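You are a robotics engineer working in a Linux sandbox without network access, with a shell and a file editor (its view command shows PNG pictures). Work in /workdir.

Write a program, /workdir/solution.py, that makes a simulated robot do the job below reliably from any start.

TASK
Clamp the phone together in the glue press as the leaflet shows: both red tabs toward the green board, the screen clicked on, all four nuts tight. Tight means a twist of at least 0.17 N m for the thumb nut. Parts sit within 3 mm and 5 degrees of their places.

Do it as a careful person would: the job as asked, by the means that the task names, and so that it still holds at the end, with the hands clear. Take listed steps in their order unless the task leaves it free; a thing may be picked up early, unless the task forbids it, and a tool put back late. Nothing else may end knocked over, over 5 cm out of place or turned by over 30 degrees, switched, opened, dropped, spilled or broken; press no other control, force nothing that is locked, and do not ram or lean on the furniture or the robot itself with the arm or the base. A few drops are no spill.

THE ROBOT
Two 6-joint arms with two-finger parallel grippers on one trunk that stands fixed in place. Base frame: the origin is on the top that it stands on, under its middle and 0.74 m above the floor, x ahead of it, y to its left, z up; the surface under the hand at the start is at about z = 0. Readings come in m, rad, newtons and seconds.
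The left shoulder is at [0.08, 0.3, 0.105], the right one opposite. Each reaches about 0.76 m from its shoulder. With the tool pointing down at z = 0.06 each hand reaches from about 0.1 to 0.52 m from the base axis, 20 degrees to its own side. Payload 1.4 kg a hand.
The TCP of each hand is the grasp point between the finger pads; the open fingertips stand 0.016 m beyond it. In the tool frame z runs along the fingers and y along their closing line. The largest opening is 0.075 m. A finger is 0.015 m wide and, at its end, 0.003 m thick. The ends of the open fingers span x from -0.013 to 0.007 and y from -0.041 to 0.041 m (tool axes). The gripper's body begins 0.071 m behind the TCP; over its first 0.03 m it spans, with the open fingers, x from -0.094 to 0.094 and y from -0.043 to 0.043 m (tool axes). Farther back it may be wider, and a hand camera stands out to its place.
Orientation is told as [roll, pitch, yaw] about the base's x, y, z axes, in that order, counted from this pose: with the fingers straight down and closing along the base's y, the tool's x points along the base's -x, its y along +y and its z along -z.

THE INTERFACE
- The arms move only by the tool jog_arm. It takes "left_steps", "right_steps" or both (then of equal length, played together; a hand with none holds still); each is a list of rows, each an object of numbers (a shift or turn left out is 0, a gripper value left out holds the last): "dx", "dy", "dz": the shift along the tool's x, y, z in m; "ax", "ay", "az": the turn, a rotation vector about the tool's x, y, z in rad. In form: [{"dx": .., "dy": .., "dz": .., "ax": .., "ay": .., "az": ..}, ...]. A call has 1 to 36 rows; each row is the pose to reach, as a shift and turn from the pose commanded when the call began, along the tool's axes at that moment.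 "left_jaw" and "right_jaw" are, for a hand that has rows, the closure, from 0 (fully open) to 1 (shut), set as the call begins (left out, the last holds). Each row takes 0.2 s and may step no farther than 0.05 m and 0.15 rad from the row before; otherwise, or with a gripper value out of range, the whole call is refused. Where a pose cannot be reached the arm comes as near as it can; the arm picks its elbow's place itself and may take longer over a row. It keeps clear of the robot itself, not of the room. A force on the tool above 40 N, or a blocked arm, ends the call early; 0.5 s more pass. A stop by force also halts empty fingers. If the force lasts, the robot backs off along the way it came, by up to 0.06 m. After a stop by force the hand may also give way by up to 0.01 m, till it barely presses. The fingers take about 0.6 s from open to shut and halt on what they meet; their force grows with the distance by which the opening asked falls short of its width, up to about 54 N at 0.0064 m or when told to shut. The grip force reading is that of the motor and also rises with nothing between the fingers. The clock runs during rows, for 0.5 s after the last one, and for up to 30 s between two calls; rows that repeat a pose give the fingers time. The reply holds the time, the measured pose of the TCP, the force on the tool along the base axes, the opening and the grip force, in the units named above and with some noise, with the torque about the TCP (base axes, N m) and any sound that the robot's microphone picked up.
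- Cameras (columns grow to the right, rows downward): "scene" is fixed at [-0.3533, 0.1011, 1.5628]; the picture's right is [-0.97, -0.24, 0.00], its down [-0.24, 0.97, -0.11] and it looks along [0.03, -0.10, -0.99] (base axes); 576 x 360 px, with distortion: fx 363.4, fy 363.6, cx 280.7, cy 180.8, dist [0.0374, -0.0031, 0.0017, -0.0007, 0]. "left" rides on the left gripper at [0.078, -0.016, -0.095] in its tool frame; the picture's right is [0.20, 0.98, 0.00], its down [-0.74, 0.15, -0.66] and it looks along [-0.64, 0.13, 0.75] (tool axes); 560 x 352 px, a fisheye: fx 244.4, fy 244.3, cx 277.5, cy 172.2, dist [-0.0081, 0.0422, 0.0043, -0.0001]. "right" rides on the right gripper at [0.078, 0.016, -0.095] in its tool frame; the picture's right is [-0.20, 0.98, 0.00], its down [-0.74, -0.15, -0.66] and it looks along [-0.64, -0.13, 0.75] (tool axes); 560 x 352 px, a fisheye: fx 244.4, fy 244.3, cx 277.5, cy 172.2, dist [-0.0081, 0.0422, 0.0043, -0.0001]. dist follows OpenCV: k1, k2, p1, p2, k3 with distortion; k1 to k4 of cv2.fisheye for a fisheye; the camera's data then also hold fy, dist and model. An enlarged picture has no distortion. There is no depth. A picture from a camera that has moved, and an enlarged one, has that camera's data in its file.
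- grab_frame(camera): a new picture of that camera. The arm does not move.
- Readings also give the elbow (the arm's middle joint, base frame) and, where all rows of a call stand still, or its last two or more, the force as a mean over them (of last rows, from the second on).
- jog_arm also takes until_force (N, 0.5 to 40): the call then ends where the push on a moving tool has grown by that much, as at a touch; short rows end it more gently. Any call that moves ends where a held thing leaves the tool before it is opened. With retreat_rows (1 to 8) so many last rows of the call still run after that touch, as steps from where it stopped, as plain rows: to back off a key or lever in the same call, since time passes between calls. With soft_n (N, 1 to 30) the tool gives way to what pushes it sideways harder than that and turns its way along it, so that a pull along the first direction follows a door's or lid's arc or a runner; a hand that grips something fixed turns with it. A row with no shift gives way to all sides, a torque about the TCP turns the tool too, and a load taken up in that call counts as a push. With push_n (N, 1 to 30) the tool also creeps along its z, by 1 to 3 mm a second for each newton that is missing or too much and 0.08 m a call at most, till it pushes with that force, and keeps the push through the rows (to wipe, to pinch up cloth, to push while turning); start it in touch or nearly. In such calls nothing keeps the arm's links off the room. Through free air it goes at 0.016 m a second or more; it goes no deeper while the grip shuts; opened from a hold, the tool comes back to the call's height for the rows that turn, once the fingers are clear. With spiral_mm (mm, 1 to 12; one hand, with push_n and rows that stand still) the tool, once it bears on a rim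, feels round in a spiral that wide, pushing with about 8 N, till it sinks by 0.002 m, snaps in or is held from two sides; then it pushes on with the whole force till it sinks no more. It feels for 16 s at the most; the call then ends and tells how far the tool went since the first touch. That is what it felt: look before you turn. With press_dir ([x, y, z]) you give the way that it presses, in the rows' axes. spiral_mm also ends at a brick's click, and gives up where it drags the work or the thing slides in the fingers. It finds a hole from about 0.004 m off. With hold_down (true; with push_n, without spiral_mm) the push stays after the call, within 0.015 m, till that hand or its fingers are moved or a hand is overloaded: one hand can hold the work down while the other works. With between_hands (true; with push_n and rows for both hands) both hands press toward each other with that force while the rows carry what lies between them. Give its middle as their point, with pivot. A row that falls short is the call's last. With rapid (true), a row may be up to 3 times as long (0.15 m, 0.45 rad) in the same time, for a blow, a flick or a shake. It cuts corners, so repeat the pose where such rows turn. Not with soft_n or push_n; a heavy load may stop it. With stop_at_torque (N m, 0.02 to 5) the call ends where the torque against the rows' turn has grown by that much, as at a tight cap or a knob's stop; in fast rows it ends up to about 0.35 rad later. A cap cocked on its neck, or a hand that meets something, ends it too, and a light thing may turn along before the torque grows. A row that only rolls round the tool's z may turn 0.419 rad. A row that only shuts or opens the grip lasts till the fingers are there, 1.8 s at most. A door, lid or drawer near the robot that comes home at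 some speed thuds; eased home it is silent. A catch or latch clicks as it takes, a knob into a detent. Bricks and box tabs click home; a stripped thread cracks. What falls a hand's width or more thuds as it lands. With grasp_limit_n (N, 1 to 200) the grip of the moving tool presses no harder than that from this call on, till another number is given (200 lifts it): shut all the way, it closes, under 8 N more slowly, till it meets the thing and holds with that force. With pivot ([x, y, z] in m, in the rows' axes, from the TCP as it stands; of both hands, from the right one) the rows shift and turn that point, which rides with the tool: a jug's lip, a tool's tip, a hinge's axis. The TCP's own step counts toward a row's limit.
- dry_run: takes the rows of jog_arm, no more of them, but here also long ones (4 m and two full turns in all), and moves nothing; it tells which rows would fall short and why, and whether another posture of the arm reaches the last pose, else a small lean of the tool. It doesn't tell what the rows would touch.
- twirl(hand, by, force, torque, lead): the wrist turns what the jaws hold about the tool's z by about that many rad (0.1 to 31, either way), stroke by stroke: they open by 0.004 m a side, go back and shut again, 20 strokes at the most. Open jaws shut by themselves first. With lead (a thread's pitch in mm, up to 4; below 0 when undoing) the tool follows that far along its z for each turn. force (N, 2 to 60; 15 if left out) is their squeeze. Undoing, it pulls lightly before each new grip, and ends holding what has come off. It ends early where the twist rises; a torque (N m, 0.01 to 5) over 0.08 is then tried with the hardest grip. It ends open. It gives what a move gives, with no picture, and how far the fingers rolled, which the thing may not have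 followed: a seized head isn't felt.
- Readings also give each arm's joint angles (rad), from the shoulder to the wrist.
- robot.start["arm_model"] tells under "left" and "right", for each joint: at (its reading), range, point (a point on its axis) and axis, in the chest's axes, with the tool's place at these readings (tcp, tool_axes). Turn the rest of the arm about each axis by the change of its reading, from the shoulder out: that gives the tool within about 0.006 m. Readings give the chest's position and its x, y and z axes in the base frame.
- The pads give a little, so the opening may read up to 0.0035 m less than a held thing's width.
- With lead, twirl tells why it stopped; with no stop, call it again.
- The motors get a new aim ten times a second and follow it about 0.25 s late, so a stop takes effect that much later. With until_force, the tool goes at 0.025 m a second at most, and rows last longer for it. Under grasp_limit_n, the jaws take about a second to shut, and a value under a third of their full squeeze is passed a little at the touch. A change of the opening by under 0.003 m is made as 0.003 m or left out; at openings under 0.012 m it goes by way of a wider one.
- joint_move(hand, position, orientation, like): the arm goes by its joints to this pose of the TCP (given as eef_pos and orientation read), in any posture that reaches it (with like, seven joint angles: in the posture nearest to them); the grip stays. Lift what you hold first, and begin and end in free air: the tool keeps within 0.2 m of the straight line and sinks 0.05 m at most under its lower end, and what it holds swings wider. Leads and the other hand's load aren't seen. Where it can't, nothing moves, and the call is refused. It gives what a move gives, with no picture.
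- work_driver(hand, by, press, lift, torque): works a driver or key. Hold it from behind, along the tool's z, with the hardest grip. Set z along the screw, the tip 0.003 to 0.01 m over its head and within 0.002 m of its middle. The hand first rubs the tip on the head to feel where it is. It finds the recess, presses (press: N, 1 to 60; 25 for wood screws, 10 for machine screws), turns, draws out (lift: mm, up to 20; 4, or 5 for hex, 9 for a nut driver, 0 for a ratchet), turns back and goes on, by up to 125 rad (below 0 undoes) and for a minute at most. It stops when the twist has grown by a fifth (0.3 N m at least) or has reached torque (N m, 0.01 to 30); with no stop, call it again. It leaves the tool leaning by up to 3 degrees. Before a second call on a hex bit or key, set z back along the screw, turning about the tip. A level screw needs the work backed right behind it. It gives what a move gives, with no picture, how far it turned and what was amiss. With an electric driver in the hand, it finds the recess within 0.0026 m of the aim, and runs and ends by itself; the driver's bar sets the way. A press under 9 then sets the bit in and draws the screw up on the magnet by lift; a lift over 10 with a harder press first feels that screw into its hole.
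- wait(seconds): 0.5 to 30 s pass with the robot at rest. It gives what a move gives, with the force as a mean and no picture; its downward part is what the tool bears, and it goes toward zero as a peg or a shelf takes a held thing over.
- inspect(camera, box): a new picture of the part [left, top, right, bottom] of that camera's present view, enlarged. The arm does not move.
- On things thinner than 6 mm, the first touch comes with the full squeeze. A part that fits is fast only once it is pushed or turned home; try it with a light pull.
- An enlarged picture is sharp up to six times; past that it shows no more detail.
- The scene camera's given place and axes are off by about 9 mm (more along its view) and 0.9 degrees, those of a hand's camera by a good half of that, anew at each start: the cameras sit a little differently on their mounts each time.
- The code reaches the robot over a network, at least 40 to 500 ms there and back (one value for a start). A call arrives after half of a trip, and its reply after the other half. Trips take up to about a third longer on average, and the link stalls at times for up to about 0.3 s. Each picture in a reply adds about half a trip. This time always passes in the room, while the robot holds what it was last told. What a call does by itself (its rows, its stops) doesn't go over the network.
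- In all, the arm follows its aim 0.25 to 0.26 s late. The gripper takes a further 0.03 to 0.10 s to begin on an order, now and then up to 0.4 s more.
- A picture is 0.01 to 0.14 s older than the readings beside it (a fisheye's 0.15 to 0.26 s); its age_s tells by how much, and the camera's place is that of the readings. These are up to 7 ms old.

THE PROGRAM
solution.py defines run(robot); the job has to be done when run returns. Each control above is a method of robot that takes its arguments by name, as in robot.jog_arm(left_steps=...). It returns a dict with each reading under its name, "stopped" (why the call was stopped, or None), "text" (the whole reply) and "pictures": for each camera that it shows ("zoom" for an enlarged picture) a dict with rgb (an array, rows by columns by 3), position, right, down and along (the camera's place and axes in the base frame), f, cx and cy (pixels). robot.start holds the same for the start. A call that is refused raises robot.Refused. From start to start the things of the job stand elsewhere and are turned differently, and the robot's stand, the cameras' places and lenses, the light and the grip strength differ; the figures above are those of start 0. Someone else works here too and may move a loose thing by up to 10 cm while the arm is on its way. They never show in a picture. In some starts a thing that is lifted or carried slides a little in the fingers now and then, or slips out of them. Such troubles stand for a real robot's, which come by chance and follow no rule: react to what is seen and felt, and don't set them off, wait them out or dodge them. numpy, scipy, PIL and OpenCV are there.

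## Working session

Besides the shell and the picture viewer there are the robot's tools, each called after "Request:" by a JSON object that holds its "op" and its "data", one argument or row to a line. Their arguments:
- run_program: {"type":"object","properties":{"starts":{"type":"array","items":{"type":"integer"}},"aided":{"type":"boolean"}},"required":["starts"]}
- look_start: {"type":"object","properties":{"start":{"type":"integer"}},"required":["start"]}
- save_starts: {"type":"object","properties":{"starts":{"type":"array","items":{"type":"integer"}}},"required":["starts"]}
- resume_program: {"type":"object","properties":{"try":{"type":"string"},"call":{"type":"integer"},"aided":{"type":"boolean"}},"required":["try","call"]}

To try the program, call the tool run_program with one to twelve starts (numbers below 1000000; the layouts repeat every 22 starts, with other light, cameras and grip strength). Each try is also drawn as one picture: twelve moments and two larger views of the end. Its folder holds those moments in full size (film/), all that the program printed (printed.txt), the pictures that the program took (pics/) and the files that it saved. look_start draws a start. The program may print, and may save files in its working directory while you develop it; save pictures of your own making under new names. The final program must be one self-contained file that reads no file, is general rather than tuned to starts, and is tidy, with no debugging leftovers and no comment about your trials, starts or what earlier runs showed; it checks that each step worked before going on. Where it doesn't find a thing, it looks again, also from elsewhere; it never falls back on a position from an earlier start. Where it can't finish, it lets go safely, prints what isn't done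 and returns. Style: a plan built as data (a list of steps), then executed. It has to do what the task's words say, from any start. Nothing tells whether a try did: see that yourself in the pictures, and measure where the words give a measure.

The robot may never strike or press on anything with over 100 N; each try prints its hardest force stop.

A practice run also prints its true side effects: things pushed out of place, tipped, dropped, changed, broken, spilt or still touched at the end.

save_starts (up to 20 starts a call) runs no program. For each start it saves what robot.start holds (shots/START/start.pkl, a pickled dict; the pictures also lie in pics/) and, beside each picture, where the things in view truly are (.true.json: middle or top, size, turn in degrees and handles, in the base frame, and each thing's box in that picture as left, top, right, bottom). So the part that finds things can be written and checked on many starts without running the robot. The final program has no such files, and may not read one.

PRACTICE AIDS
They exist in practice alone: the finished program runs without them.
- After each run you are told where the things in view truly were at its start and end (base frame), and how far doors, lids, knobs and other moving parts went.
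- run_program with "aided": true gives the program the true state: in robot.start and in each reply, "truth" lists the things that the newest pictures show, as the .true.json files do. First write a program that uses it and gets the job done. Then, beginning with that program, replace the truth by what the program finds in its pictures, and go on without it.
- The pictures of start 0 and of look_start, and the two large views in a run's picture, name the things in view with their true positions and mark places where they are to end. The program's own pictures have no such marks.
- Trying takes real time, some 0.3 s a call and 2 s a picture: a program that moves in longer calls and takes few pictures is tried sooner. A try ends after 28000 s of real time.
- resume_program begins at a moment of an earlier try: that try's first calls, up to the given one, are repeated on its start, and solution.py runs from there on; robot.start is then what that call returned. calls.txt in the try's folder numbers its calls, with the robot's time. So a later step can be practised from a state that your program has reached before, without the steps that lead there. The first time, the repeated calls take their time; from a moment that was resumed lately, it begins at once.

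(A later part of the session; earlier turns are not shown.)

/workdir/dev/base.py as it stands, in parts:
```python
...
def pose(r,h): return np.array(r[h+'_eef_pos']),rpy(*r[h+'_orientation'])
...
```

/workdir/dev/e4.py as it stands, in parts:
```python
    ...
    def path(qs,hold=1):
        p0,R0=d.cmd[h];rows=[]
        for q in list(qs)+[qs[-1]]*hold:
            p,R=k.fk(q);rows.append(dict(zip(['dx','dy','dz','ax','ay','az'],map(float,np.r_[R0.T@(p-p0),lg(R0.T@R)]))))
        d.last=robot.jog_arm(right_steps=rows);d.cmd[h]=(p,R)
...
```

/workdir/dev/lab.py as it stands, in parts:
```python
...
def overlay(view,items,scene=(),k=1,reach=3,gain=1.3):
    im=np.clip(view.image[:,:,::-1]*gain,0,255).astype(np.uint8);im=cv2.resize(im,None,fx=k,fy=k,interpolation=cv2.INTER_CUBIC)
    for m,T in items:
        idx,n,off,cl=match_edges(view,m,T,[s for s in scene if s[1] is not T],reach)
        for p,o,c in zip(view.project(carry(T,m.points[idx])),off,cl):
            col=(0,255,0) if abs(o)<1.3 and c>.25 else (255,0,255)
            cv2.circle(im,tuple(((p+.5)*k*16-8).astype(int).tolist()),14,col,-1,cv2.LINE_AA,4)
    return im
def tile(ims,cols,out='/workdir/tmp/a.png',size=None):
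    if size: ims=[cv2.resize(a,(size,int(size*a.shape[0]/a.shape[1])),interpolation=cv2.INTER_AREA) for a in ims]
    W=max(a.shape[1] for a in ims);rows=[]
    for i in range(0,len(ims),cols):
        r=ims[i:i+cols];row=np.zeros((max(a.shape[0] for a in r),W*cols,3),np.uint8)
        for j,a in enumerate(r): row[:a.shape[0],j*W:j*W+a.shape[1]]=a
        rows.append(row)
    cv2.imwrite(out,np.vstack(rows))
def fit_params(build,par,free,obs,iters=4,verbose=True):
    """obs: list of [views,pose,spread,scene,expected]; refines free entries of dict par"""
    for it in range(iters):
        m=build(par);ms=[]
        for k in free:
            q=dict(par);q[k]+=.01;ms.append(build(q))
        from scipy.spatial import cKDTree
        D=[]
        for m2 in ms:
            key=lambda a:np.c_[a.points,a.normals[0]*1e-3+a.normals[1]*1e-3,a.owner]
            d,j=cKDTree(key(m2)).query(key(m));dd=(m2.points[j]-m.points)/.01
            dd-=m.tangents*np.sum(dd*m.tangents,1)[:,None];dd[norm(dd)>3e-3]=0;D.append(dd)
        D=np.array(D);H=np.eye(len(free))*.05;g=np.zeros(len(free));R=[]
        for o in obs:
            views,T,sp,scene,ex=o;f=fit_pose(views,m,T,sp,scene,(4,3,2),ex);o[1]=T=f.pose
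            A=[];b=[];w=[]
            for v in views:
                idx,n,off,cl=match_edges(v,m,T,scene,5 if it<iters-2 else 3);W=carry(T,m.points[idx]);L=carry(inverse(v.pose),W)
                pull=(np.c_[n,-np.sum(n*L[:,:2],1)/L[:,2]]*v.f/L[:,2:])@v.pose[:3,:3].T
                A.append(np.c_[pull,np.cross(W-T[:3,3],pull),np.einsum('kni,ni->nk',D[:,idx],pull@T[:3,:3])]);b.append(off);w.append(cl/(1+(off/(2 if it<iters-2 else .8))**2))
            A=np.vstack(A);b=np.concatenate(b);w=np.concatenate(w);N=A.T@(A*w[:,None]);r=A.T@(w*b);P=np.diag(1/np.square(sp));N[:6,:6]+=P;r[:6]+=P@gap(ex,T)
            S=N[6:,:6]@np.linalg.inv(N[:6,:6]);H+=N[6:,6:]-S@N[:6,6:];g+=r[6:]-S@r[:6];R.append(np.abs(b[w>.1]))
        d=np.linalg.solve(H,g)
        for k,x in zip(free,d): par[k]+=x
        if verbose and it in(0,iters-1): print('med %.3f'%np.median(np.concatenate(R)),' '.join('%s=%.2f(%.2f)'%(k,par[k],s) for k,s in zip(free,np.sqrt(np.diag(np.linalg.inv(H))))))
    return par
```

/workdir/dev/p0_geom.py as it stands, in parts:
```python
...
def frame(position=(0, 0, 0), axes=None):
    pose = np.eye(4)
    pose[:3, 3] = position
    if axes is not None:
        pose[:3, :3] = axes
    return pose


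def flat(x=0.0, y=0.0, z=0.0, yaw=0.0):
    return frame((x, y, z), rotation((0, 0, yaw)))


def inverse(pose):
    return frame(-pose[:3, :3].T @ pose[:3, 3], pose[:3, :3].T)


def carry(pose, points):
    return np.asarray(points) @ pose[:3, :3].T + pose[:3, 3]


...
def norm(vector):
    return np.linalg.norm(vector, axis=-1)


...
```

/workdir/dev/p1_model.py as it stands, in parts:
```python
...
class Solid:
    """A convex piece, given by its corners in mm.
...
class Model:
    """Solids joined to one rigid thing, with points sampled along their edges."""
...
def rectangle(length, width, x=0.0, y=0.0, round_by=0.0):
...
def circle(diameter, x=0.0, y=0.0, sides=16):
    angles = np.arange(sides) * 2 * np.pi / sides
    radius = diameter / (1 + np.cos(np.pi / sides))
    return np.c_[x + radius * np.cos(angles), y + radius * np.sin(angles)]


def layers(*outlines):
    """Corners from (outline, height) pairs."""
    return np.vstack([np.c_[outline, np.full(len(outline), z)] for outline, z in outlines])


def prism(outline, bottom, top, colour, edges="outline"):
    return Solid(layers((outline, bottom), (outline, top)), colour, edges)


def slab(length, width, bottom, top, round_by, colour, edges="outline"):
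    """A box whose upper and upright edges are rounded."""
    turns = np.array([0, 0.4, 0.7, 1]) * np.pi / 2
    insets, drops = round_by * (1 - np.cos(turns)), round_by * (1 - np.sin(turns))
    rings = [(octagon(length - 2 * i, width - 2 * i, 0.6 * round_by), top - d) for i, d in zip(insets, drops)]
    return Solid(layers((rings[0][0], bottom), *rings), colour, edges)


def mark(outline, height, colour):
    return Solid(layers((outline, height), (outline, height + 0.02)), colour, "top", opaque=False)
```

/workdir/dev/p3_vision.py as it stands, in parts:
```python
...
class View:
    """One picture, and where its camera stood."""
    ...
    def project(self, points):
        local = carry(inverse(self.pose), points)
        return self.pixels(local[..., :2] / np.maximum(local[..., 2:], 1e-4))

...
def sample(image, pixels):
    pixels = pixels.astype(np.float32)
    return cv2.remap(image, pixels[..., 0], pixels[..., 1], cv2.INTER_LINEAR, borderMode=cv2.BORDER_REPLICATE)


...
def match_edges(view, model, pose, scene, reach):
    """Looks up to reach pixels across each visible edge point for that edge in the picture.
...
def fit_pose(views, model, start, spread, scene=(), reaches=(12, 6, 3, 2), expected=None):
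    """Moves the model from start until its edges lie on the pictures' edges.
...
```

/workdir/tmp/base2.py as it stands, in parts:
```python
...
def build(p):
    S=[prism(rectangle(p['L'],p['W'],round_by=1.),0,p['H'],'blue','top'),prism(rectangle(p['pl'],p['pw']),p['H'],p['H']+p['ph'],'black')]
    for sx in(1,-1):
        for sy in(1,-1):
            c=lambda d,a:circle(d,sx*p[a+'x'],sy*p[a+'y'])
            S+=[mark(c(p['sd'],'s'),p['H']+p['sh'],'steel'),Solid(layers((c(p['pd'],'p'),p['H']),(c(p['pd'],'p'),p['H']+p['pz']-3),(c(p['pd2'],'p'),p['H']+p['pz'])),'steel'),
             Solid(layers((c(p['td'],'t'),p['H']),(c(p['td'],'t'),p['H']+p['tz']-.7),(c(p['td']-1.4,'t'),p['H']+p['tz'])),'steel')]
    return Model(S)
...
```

View /workdir/tmp/a.png

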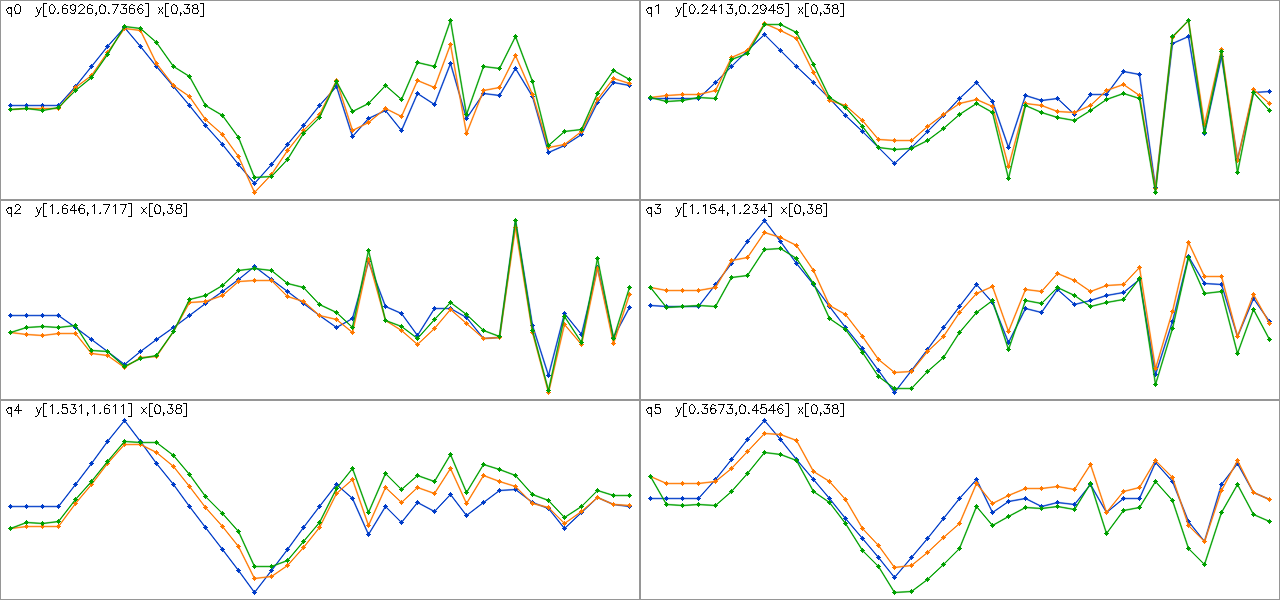

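```bash
cd /workdir; cat > tmp/parts2.py <<'E'
import sys;sys.path.insert(0,'dev')
from lab import *
L=pickle.load(open('runs/006_start0/log.pkl','rb'))
def bar(p): return Model([prism(rectangle(p['w'],p['l']),0,p['h'],'red')]+[mark(circle(p['d'],0,s*p['y']),p['h'],'hole') for s in(1,-1)],1.5)
def plate(p): return Model([prism(rectangle(p['l'],p['w']),0,6,'grey','top'),prism(circle(p['nd'],sides=24),6,6+p['nh'],'black','upper'),Solid(layers((circle(p['kd'],sides=24),6+p['nh']),(circle(p['kd'],sides=24),5+p['kh']),(circle(p['kd']-2,sides=24),6+p['kh'])),'black')],1.5)
def pad(p): return Model([slab(p['l'],p['w'],0,p['h'],p['r'],'green')],1.5)
def screen(p): return Model([prism(rectangle(p['l'],p['w'],round_by=p['r']),0,p['h'],'black'),mark(rectangle(p['tl'],p['tw'],p['tx']),p['h']+p['tz'],'red')],1.5)
def battery(p): return Model([prism(rectangle(p['l'],p['w']),0,p['h'],'black'),mark(rectangle(p['tl'],p['tw'],p['tx']),p['h'],'red')],1.5)
def nut(p): return Model([prism(circle(p['d'],sides=24),p['z'],14,'brass'),mark(circle(p['hd']),14,'hole')],1)
def body(p):
    S=[prism(rectangle(p['l'],p['w'],round_by=p['r']),0,6.5,'grey','top'),mark(rectangle(p['l']-2*p['t'],p['w']-2*p['t'],round_by=p['r2']),6.5,'black')]
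    return Model(S,1.5)
def board(p): return Model(body(pB).solids+[mark(rectangle(p['x1']-p['x0'],p['w'],(p['x0']+p['x1'])/2),p['z'],'green'),mark(rectangle(p['cl'],p['cw'],p['cx'],p['cy']),p['cz'],'steel')],1.5)
pB=dict(l=124.,w=58.,r=7.,t=2.5,r2=4.5)
J=[(bar,dict(w=18.,l=120.,h=10.,d=7.,y=47.),'l',[0,1,2],flat(.411,-.298,.012,np.radians(5))),
(plate,dict(l=123.,w=58.,nd=10.,nh=9.,kd=14.,kh=20.),'l',[3,4,5,8],flat(.347,-.294,.012,np.radians(83))),
(pad,dict(l=122.,w=57.,h=8.,r=1.),'l',[6,7,8],flat(.247,-.312,.012,np.radians(-85))),
(screen,dict(l=124.,w=58.,h=2.,r=7.,tl=14.,tw=18.,tx=47.,tz=0.),'l',[19,20,21],flat(.334,.12,.012,np.radians(-91))),
(battery,dict(l=65.,w=36.,h=4.,tl=14.,tw=18.,tx=25.),'l',[30,31],flat(.11,-.015,0,np.radians(87))),
(nut,dict(d=23.6,z=3.,hd=6.6),'d',[17,18],flat(.151,-.137,0,0)),
(body,pB,'l',[22,24,26,28],flat(.238,.121,.012,np.radians(-91)))]
ims=[];keep={}
for b,p,fix,ids,T0 in J:
    m=b(p);obs=[]
    for i in ids:
        v=View(L[i]['pic']);sp=[.02,.02,.02,.05,.05,.05];best=None
        for dz in(0,.008,.016):
          for dy in(-.008,0,.008):
            f=fit_pose([v],m,flat(0,dy,dz)@T0,sp,reaches=(60,40,20,12,6,3,3),expected=T0)
            if best is None or f.count>best.count: best=f
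        obs.append([[v],best.pose,sp,(),T0])
    print(b.__name__);fit_params(b,p,[k for k in p if k!=fix],obs,6);m=b(p);keep[b.__name__]=(p,[o[1] for o in obs],ids)
    ims+=[overlay(o[0][0],[(m,o[1])]) for o in obs[:3 if b in(body,plate) else 2]]
tile(ims,4,size=420);pickle.dump(keep,open('tmp/parts2.pkl','wb'))
E
time python3 tmp/parts2.py
```

```text
bar
med 0.207 w=17.74(0.06) h=10.26(0.23) d=7.16(0.06) y=47.15(0.05)
med 0.168 w=17.81(0.06) h=10.19(0.24) d=7.30(0.06) y=47.13(0.05)
plate
med 0.154 w=57.94(0.09) nd=10.45(0.26) nh=9.42(0.44) kd=14.47(0.17) kh=20.81(0.28)
med 0.134 w=58.15(0.07) nd=11.69(0.20) nh=8.38(0.22) kd=17.73(0.06) kh=20.46(0.15)
pad
med 0.154 w=56.92(0.07) h=7.17(0.23) r=1.52(0.21)
med 0.101 w=56.91(0.07) h=7.07(0.24) r=1.51(0.20)
screen
med 0.152 w=58.09(0.07) h=1.91(0.23) r=7.45(0.13) tl=14.38(0.08) tw=18.33(0.09) tx=47.03(0.08) tz=0.19(0.11)
med 0.103 w=58.13(0.08) h=1.90(0.24) r=7.61(0.14) tl=14.39(0.08) tw=18.36(0.11) tx=47.02(0.07) tz=0.21(0.11)
battery
med 0.116 w=36.04(0.11) h=4.52(0.20) tl=14.06(0.18) tw=18.32(0.11) tx=25.27(0.11)
med 0.102 w=36.22(0.11) h=4.65(0.20) tl=14.71(0.11) tw=18.61(0.12) tx=25.37(0.09)
nut
med 1.142 z=3.15(0.07) hd=6.62(0.03)
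med 0.768 z=3.67(0.08) hd=6.62(0.04)
body
med 0.440 w=58.58(0.06) r=8.10(0.21) t=2.20(0.02) r2=5.92(0.13)
med 0.052 w=58.61(0.06) r=8.15(0.13) t=2.19(0.02) r2=5.90(0.11)
real	0m16.777s
user	0m16.720s
sys	0m0.267s
```

View /workdir/tmp/a.png

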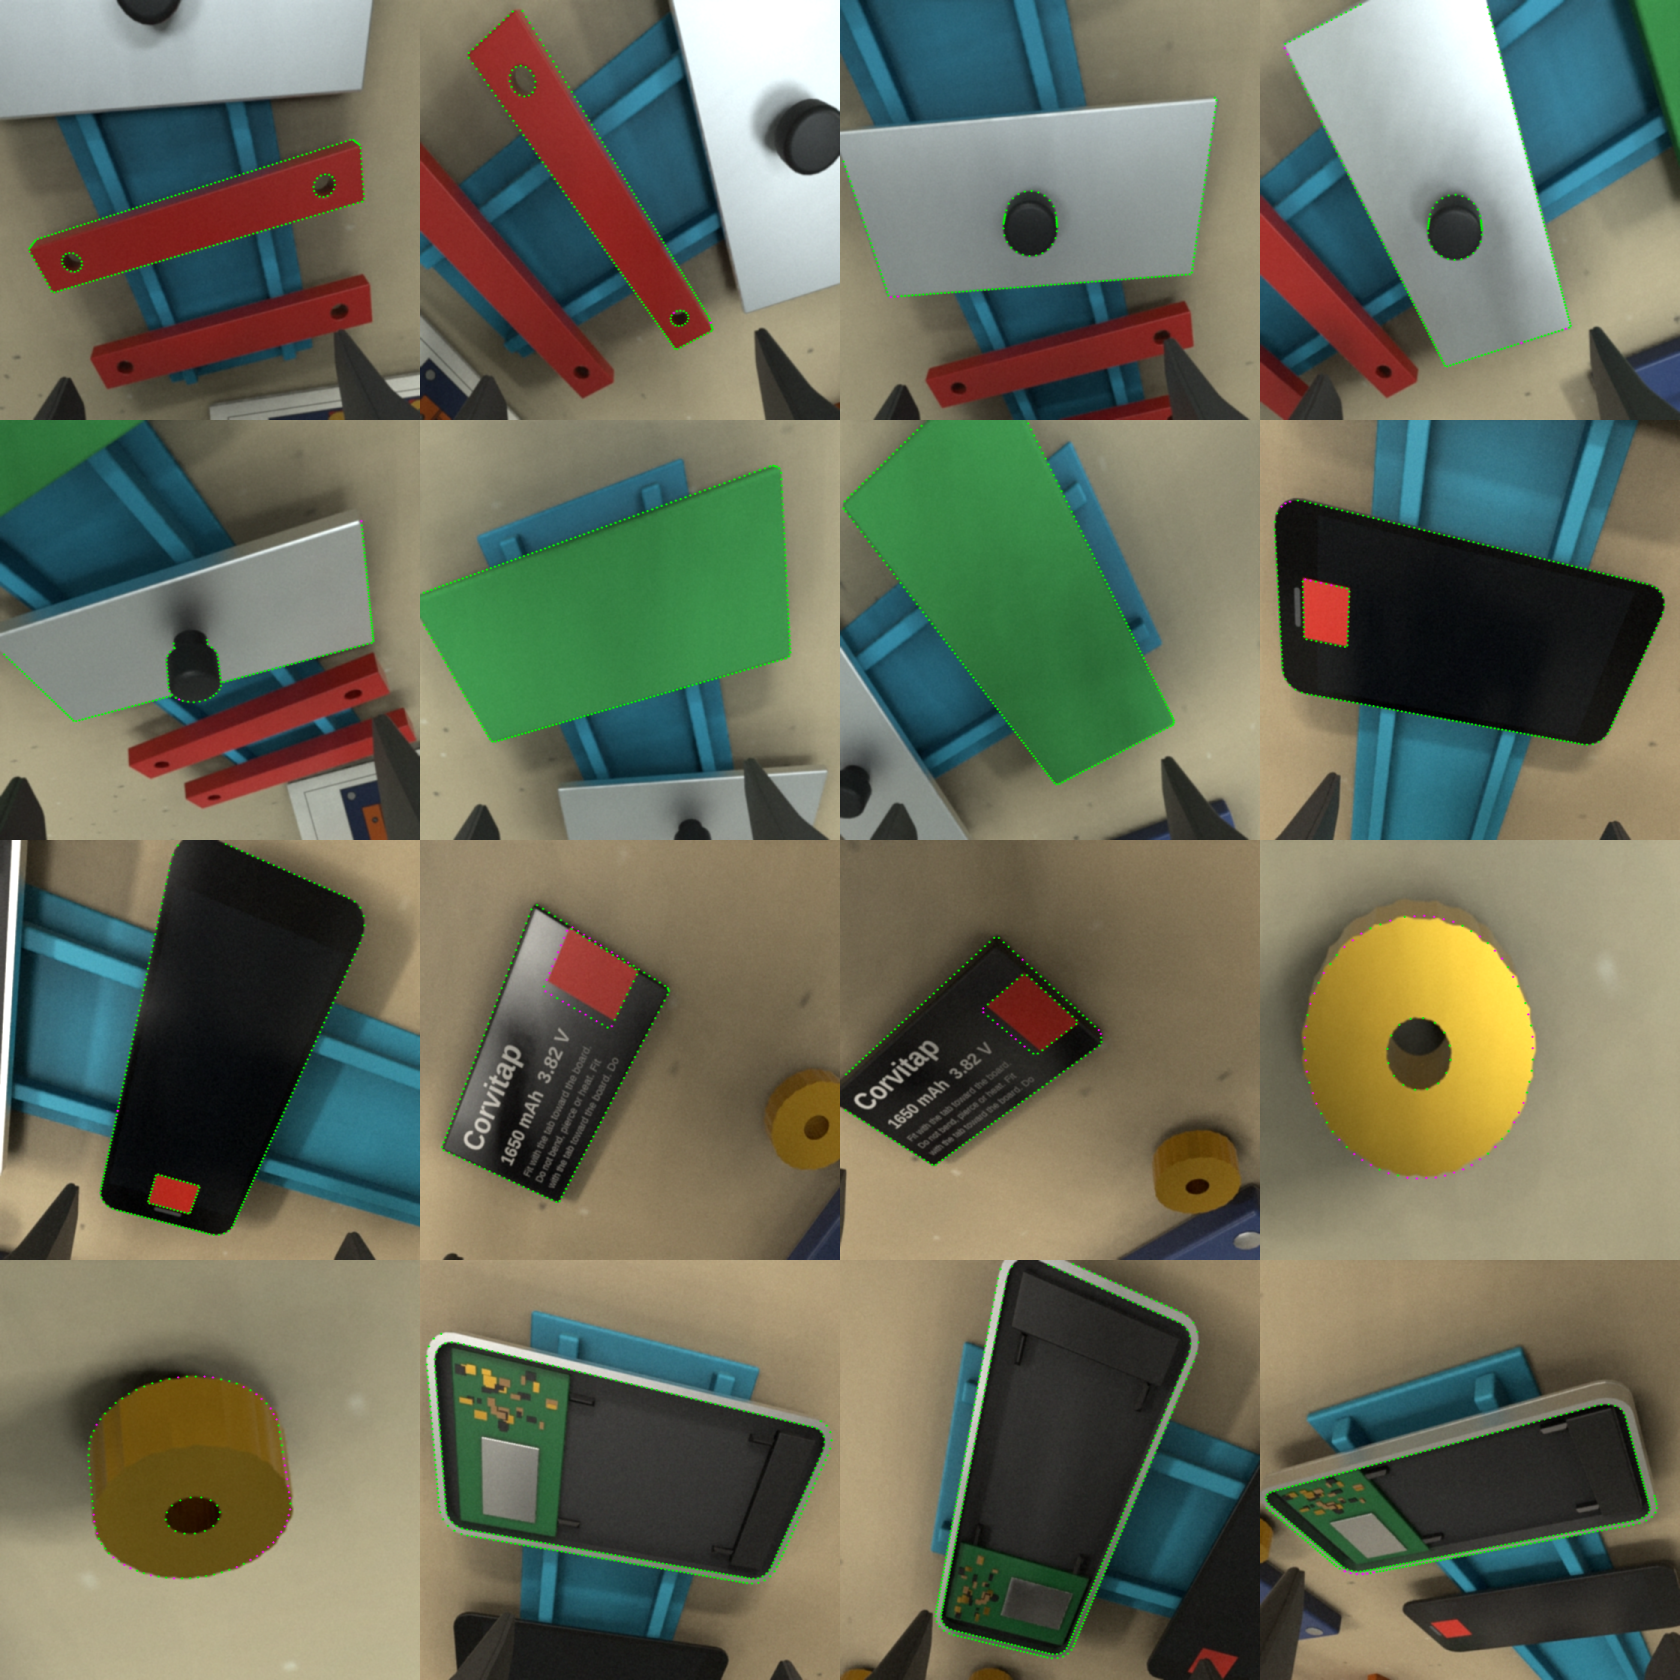

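```bash
cd /workdir; cat >> dev/lab.py <<'E'
def ortho(view,T,z,xr,yr,k=8,gamma=.6,grid=10,plane='xy'):
    xs=np.arange(xr[0],xr[1],1/k)+.5/k;ys=np.arange(yr[1],yr[0],-1/k)-.5/k;X,Y=np.meshgrid(xs,ys);Z=np.full(X.shape,z)
    P=np.stack({'xy':[X,Y,Z],'xz':[X,Z,Y],'yz':[Z,X,Y]}[plane],-1)*MM
    im=(255*(np.clip(sample(view.image,view.project(carry(T,P))),0,255)/255)**gamma)[:,:,::-1].astype(np.uint8).copy()
    for x in range(-200,200,grid):
        u=int((x-xr[0])*k);v=int((yr[1]-x)*k)
        cv2.line(im,(u,0),(u,8),(0,255,255));cv2.putText(im,str(x),(u-8,20),0,.35,(0,255,255));cv2.line(im,(0,v),(8,v),(0,255,255));cv2.putText(im,str(x),(9,v+4),0,.35,(0,255,255))
        for y in range(-200,200,grid): cv2.circle(im,(u,int((yr[1]-y)*k)),1,(0,255,255),-1)
    return im
E
cat > tmp/o1.py <<'E'
import sys;sys.path.insert(0,'dev')
from lab import *
L=pickle.load(open('runs/006_start0/log.pkl','rb'));K=pickle.load(open('tmp/parts2.pkl','rb'))
p,Ts,ids=K['body'];ims=[]
for T,i in zip(Ts,ids):
    if i!=28: ims.append(ortho(View(L[i]['pic']),T,4,(-66,66),(-33,33),k=6,gamma=.45))
ims.append(ortho(View(L[27]['pic']),Ts[2],4,(0,66),(-33,33),k=6,gamma=.45))
ims[-1]=np.hstack([ims[-1],ortho(View(L[29]['pic']),Ts[3],4,(0,66),(-33,33),k=6,gamma=.45)])
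p,Ts,ids=K['battery'];ims.append(ortho(View(L[30]['pic']),Ts[0],4.6,(-40,40),(-25,25),k=6))
p,Ts,ids=K['screen'];ims.append(ortho(View(L[21]['pic']),Ts[2],0,(-66,66),(-50,50),k=4))
tile(ims,2)
E
python3 tmp/o1.py
```

```text
(no output)
```

View /workdir/tmp/a.png

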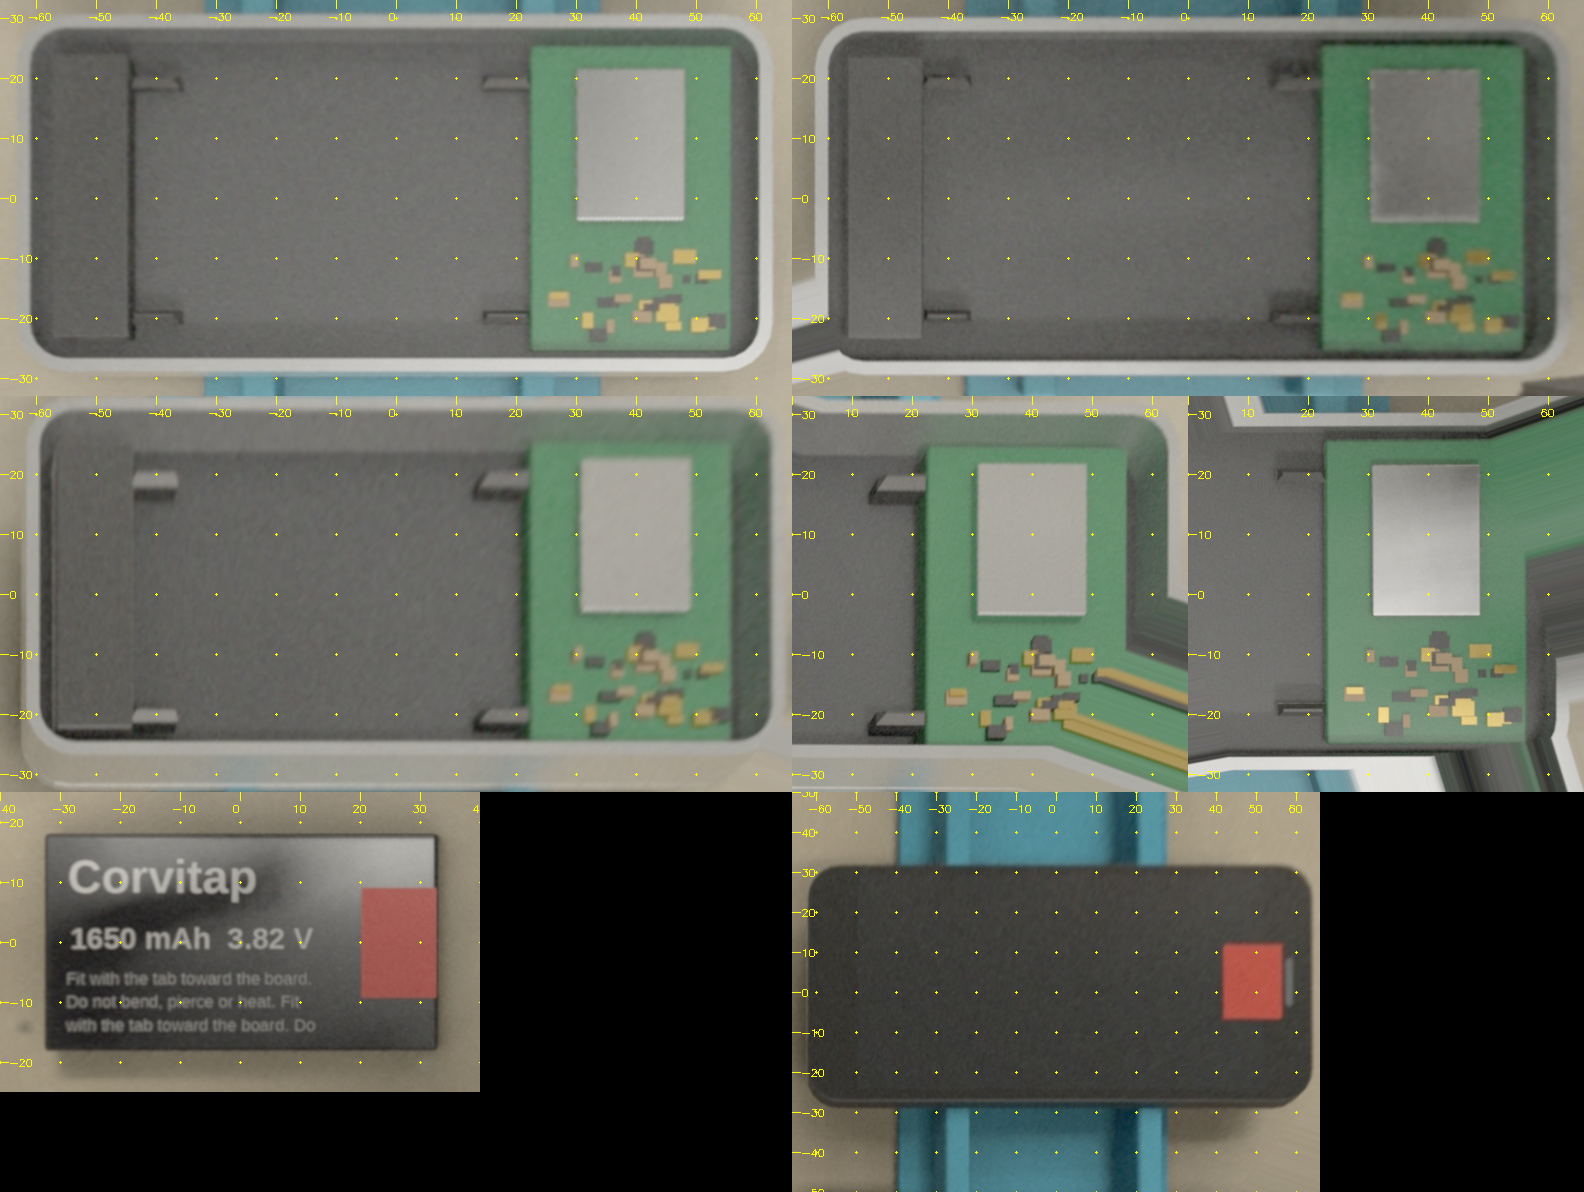

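```bash
cd /workdir; cat > tmp/o2.py <<'E'
import sys;sys.path.insert(0,'dev')
from lab import *
import base as B
L=pickle.load(open('runs/006_start0/log.pkl','rb'));ims=[]
F=np.diag([1,-1,-1,1.])
e=L[32];T=frame(*B.pose(e['read'],'right'))@F;ims.append(ortho(View(e['pic']),T,-41,(-110,40),(-45,110),k=5,plane='xz',gamma=.45))
e=L[34];T=frame(*B.pose(e['read'],'right'))@F;ims.append(ortho(View(e['pic']),T,0,(-85,85),(-45,110),k=5,plane='yz',gamma=.45))
tile(ims,2)
E
python3 tmp/o2.py
```

```text
(no output)
```

View /workdir/tmp/a.png

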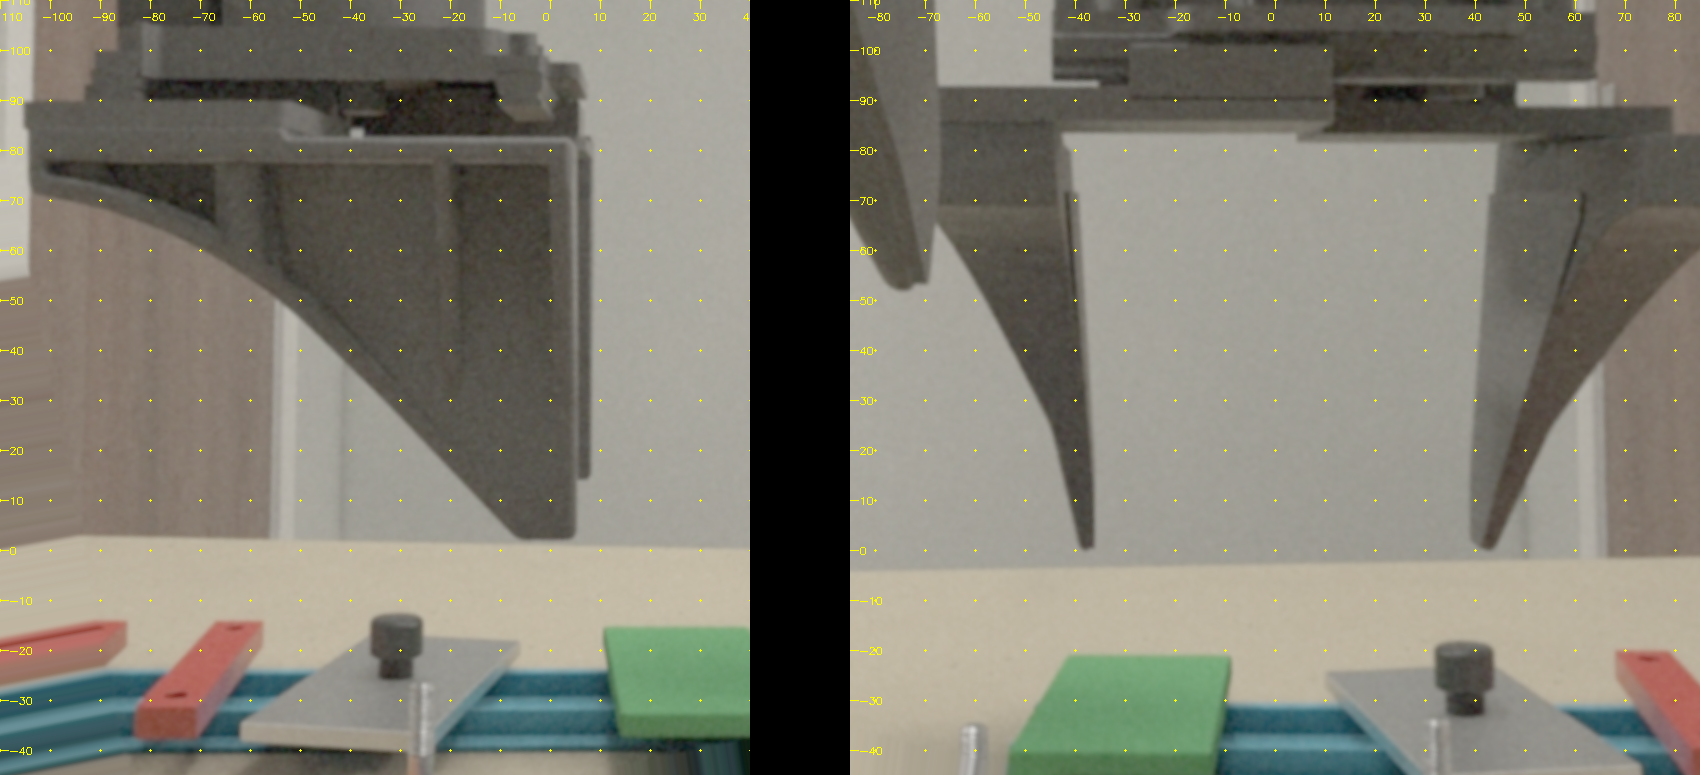

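```bash
cd /workdir; python3 - <<'E'
s=open('dev/lab.py').read()
a=s.index('def fit_params');b=s.index('def ortho')
s=s[:a]+'''def fit_params(build,par,free,obs,iters=4,verbose=True):
    """obs: list of [views,pose,spread,scene,expected(,variant)]; refines free entries of dict par"""
    from scipy.spatial import cKDTree
    for it in range(iters):
        cache={}
        def get(var):
            if var not in cache:
                m=build(par,*var);D=[];key=lambda a:np.c_[a.points,a.normals[0]*1e-3+a.normals[1]*1e-3,a.owner]
                for k in free:
                    q=dict(par);q[k]+=.01;m2=build(q,*var)
                    d,j=cKDTree(key(m2)).query(key(m));dd=(m2.points[j]-m.points)/.01
                    dd-=m.tangents*np.sum(dd*m.tangents,1)[:,None];dd[norm(dd)>3e-3]=0;D.append(dd)
                cache[var]=m,np.array(D)
            return cache[var]
        H=np.eye(len(free))*1.;g=np.zeros(len(free));R=[]
        for o in obs:
            views,T,sp,scene,ex=o[:5];m,D=get(tuple(o[5:]));f=fit_pose(views,m,T,sp,scene,(6,4,3,2),ex);o[1]=T=f.pose
            A=[];b=[];w=[]
            for v in views:
                idx,n,off,cl=match_edges(v,m,T,scene,8 if it<iters-3 else 3);W=carry(T,m.points[idx]);L=carry(inverse(v.pose),W)
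                pull=(np.c_[n,-np.sum(n*L[:,:2],1)/L[:,2]]*v.f/L[:,2:])@v.pose[:3,:3].T
                A.append(np.c_[pull,np.cross(W-T[:3,3],pull),np.einsum('kni,ni->nk',D[:,idx],pull@T[:3,:3])]);b.append(off);w.append(cl/(1+(off/(3 if it<iters-3 else .8))**2))
            A=np.vstack(A);b=np.concatenate(b);w=np.concatenate(w);N=A.T@(A*w[:,None]);r=A.T@(w*b);P=np.diag(1/np.square(sp));N[:6,:6]+=P;r[:6]+=P@gap(ex,T)
            S=N[6:,:6]@np.linalg.inv(N[:6,:6]);H+=N[6:,6:]-S@N[:6,6:];g+=r[6:]-S@r[:6];R.append(np.abs(b[w>.1]))
        d=np.linalg.solve(H,g)
        for k,x in zip(free,d): par[k]+=x
        if verbose and it in(0,iters-1): print('med %.3f'%np.median(np.concatenate(R)),' '.join('%s=%.2f(%.2f)'%(k,par[k],s) for k,s in zip(free,np.sqrt(np.diag(np.linalg.inv(H))))))
    return par
'''+s[b:]
open('dev/lab.py','w').write(s)
E
cat > tmp/fing.py <<'E'
import sys;sys.path.insert(0,'dev')
from lab import *
import base as B
HS=[0,2,22,42,58]
def fingers(p,w):
    S=[]
    for s in(1,-1):
        secs=[[(x,s*(w/2+y),16-h) for x,ys in((p['f%d'%i],(p['i%d'%i],p['t%d'%i])),(p['b%d'%i],(p['i%d'%i],p['t%d'%i]))) for y in ys] for i,h in enumerate(HS)]
        S+=[Solid(secs[0]+secs[1]+secs[2],'black')]+[Solid(secs[i]+secs[i+1],'black') for i in(2,3)]
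    return Model(S,1.5)
p=dict(f0=4.5,f1=5.5,f2=5.5,f3=5.5,f4=5.5,b0=-6.,b1=-8.5,b2=-27.,b3=-47.,b4=-70.,t0=2.3,t1=2.9,t2=6.5,t3=15.,t4=24.,i0=.1,i1=0.,i2=0.,i3=1.,i4=2.)
if __name__=='__main__':
    L=pickle.load(open('runs/006_start0/log.pkl','rb'));obs=[]
    for e in L[36:44]:
        h=e['cam'];T=frame(*B.pose(e['read'],h));obs.append([[View(e['pic'])],T,[.002]*3+[.002]*3,(),T,round(e['read'][h+'_gripper_width']*1000,1)])
    for i in range(20):
        s=pickle.load(open(f'shots/{i}/start.pkl','rb'))
        for h in HANDS: T=frame(*B.pose(s,h));obs.append([[View(s['pictures'][h])],T,[.002]*3+[.004]*3,(),T,74.9])
    for e in L[32:36]:
        T=frame(*B.pose(e['read'],'right'));obs.append([[View(e['pic'])],flat(z=.015)@T,[.01]*3+[.04]*3,(),T,74.9])
    for o in obs: o[1]=fit_pose(o[0],fingers(p,o[5]),o[1],o[2],reaches=(30,20,12,8),expected=o[4]).pose
    fit_params(fingers,p,[k for k in p if k not in('i1',)],obs,8)
    G=np.array([gap(inverse(o[4])@o[1],np.eye(4)) for o in obs])*1000;print(G[:8].round(2));print(G[8:48].mean(0),G[8:48].std(0));print(G[8:10].round(2))
    tile([overlay(o[0][0],[(fingers(p,o[5]),o[1])],gain=2) for o in obs[:1]+obs[3:5]+obs[10:11]+obs[-4:-2]],3);print({k:round(float(v),2) for k,v in p.items()})
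E
time python3 tmp/fing.py
```

```text
med 1.017 f0=5.97(0.23) f1=5.96(0.23) f2=5.32(0.22) f3=5.20(0.22) f4=3.64(0.23) b0=-4.84(0.35) b1=-8.36(0.23) b2=-25.75(0.23) b3=-44.29(0.24) b4=-67.77(0.26) t0=2.68(0.30) t1=3.01(0.07) t2=6.80(0.05) t3=14.73(0.07) t4=23.86(0.07) i0=-0.38(0.03) i2=-0.04(0.03) i3=1.54(0.03) i4=2.64(0.04)
med 0.268 f0=6.86(0.22) f1=7.48(0.23) f2=6.25(0.22) f3=7.29(0.23) f4=5.29(0.23) b0=-3.94(0.24) b1=-5.55(0.27) b2=-22.47(0.23) b3=-40.15(0.24) b4=-60.26(0.26) t0=1.88(0.18) t1=2.35(0.07) t2=6.43(0.06) t3=12.96(0.09) t4=22.00(0.08) i0=-0.46(0.03) i2=-0.37(0.03) i3=1.00(0.04) i4=2.98(0.05)
[[ 1.96 -3.78 -6.45  0.89  0.73 -0.11]
 [-0.04  2.51  4.13  1.17  0.13 -1.34]
 [ 2.12 -3.8  -6.82 -0.29  0.27 -0.03]
 [-0.16  3.45 -1.31  0.98 -0.01 -1.07]
 [ 2.88 -3.43 -8.43 -0.62 -0.4   0.12]
 [ 1.66 -2.02  1.93  0.35  0.12  0.18]
 [ 3.76 -3.2  -9.52  0.51  0.03  3.74]
 [-1.75  5.45 -6.84 -2.03  0.88  0.32]]
[-0.3269 -0.3659 -2.8775  1.3809  0.131  -0.6259] [4.7745 3.1591 5.6125 5.212  2.3354 3.3057]
[[  0.3    2.36 -12.21   4.62  -4.4    1.65]
 [  1.8   -2.5   -6.71  -3.14   2.27  -0.1 ]]
{'f0': 6.86, 'f1': 7.48, 'f2': 6.25, 'f3': 7.29, 'f4': 5.29, 'b0': -3.94, 'b1': -5.55, 'b2': -22.47, 'b3': -40.15, 'b4': -60.26, 't0': 1.88, 't1': 2.35, 't2': 6.43, 't3': 12.96, 't4': 22.0, 'i0': -0.46, 'i1': 0.0, 'i2': -0.37, 'i3': 1.0, 'i4': 2.98}
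real	0m47.042s
user	0m46.621s
sys	0m0.633s
```

View /workdir/tmp/a.png

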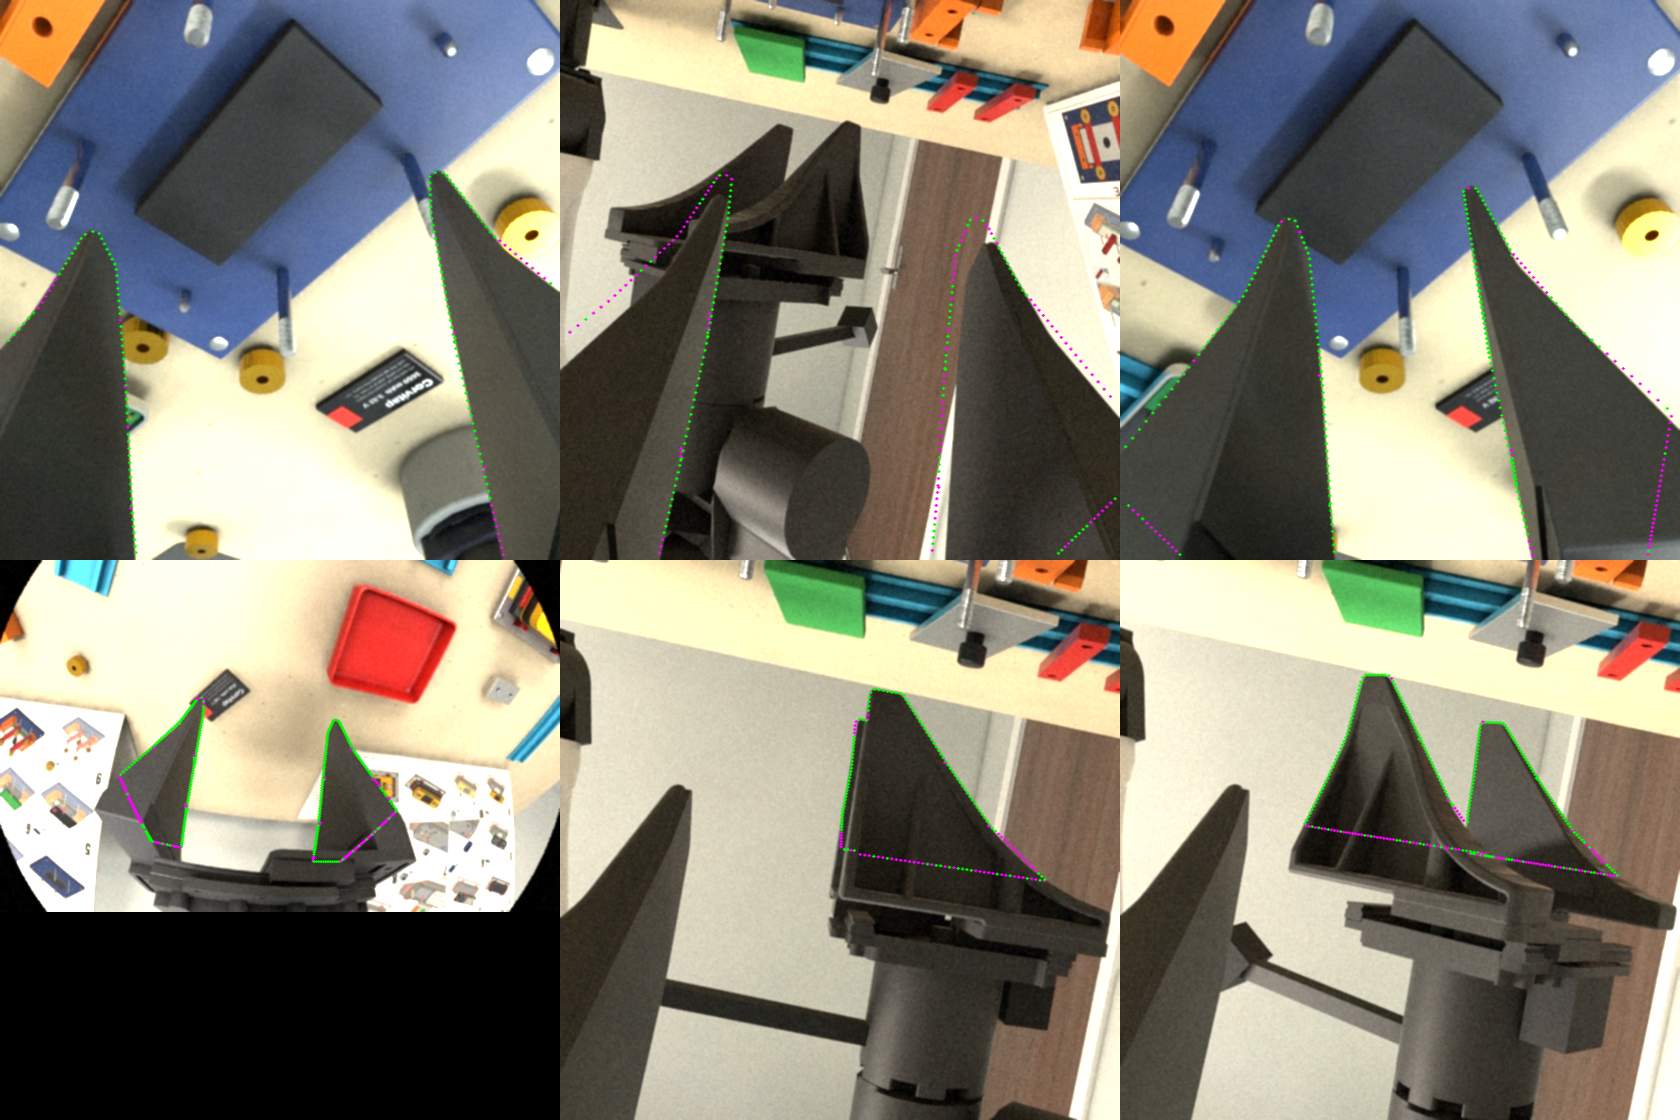

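```bash
cd /workdir; python3 - <<'E'
s=open('tmp/fing.py').read()
s=s.replace("secs[2],'black')]+[Solid(secs[i]+secs[i+1],'black') for i in(2,3)]","secs[2],'black','upper')]+[Solid(secs[i]+secs[i+1],'black','upper') for i in(2,3)]")
s=s.replace("HS=[0,2,22,42,58]","HS=[0,2,23,42,62]")
a=s.index("p=dict(");b=s.index("if __name__")
s=s[:a]+"p={'f0': 5.5, 'f1': 6.5, 'f2': 6.5, 'f3': 6.5, 'f4': 6.5, 'b0': -4.5, 'b1': -6.5, 'b2': -24, 'b3': -41, 'b4': -66, 't0': 1.88, 't1': 2.35, 't2': 6.43, 't3': 13.5, 't4': 24.0, 'i0': 0., 'i1': 0.0, 'i2': 0., 'i3': 1.0, 'i4': 2.98}\n"+s[b:]
s=s.replace("for o in obs: o[1]=fit_pose(o[0],fingers(p,o[5]),o[1],o[2],reaches=(30,20,12,8),expected=o[4]).pose",
"""for o in obs:
        m=fingers(p,o[5]);k=o[0][0].f/244
        o[1]=max((fit_pose(o[0],m,o[1]@flat(*d),o[2],reaches=[int(r*k) for r in(12,8,5)]+[4,3],expected=o[4]) for d in [(0,0,0)]+list(np.vstack([np.eye(3),-np.eye(3)])*.005)),key=lambda f:f.count).pose""")
s=s.replace("[.002]*3+[.002]*3","[.003]*3+[.002]*3").replace("[.002]*3+[.004]*3","[.003]*3+[.003]*3").replace("print(G[8:10].round(2))","print(G[8:20].round(2))")
open('tmp/fing.py','w').write(s)
E
time python3 tmp/fing.py
```

```text
med 0.440 f0=5.37(0.26) f1=6.23(0.27) f2=5.88(0.26) f3=6.20(0.26) f4=5.40(0.28) b0=-4.30(0.39) b1=-6.54(0.27) b2=-24.33(0.27) b3=-40.54(0.27) b4=-64.11(0.34) t0=2.12(0.24) t1=2.97(0.07) t2=6.58(0.06) t3=13.31(0.07) t4=22.88(0.15) i0=0.26(0.03) i2=0.22(0.03) i3=1.42(0.03) i4=3.40(0.06)
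med 0.247 f0=-1.11(0.40) f1=3.84(0.26) f2=4.73(0.26) f3=5.47(0.27) f4=5.50(0.28) b0=-2.89(0.52) b1=-5.26(0.33) b2=-23.37(0.28) b3=-39.74(0.28) b4=-58.38(0.33) t0=-0.70(0.08) t1=3.76(0.07) t2=6.45(0.08) t3=11.85(0.09) t4=20.55(0.13) i0=-0.23(0.83) i2=0.59(0.05) i3=1.65(0.06) i4=2.98(0.07)
[[ 2.54 -4.33 -0.25 -0.36  1.6  -0.38]
 [ 1.62  4.35 -5.88 -0.94  0.11  0.85]
 [ 2.   -4.52  0.27  0.32  1.48  0.03]
 [ 1.06  4.58 -4.77 -0.59 -0.22  1.02]
 [ 1.48 -4.52  0.38  1.07  0.51 -0.94]
 [ 0.85  4.52 -4.5  -0.64 -0.01  1.27]
 [ 0.24 -4.72  2.1   1.75  0.47 -0.51]
 [-0.88  5.22 -2.45  0.27 -1.08 -0.17]]
[ 0.0784 -0.3552  2.8945  1.0793  0.9123 -0.3572] [4.9064 3.1644 5.8559 3.1571 1.548  1.8175]
[[ 0.81  2.88 -6.62 -0.04 -0.96  1.76]
 [ 2.29 -3.01 -1.26  1.3   1.7  -0.82]
 [-6.91 -3.43  3.05 -2.67 -2.05  1.17]
 [ 1.03 -2.84  4.22  0.64  1.24 -0.78]
 [-1.99 -3.14  6.03 -3.51  0.78  0.65]
 [-4.15 -6.74  6.74  5.7   0.04 -3.08]
 [-2.59 -3.21  9.34  1.15  3.78  0.67]
 [ 0.28  4.02  0.65 -0.61 -1.56  0.07]
 [-3.97  0.64  0.96 -0.55  1.89  1.97]
 [-3.66  2.84  1.31  2.27 -1.87 -1.24]
 [-9.81  3.79 14.95 -4.33  2.66  3.46]
 [-7.79  1.76  4.49 -1.87  1.56  0.44]]
{'f0': -1.11, 'f1': 3.84, 'f2': 4.73, 'f3': 5.47, 'f4': 5.5, 'b0': -2.89, 'b1': -5.26, 'b2': -23.37, 'b3': -39.74, 'b4': -58.38, 't0': -0.7, 't1': 3.76, 't2': 6.45, 't3': 11.85, 't4': 20.55, 'i0': -0.23, 'i1': 0.0, 'i2': 0.59, 'i3': 1.65, 'i4': 2.98}
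real	0m38.410s
user	0m37.902s
sys	0m0.716s
```

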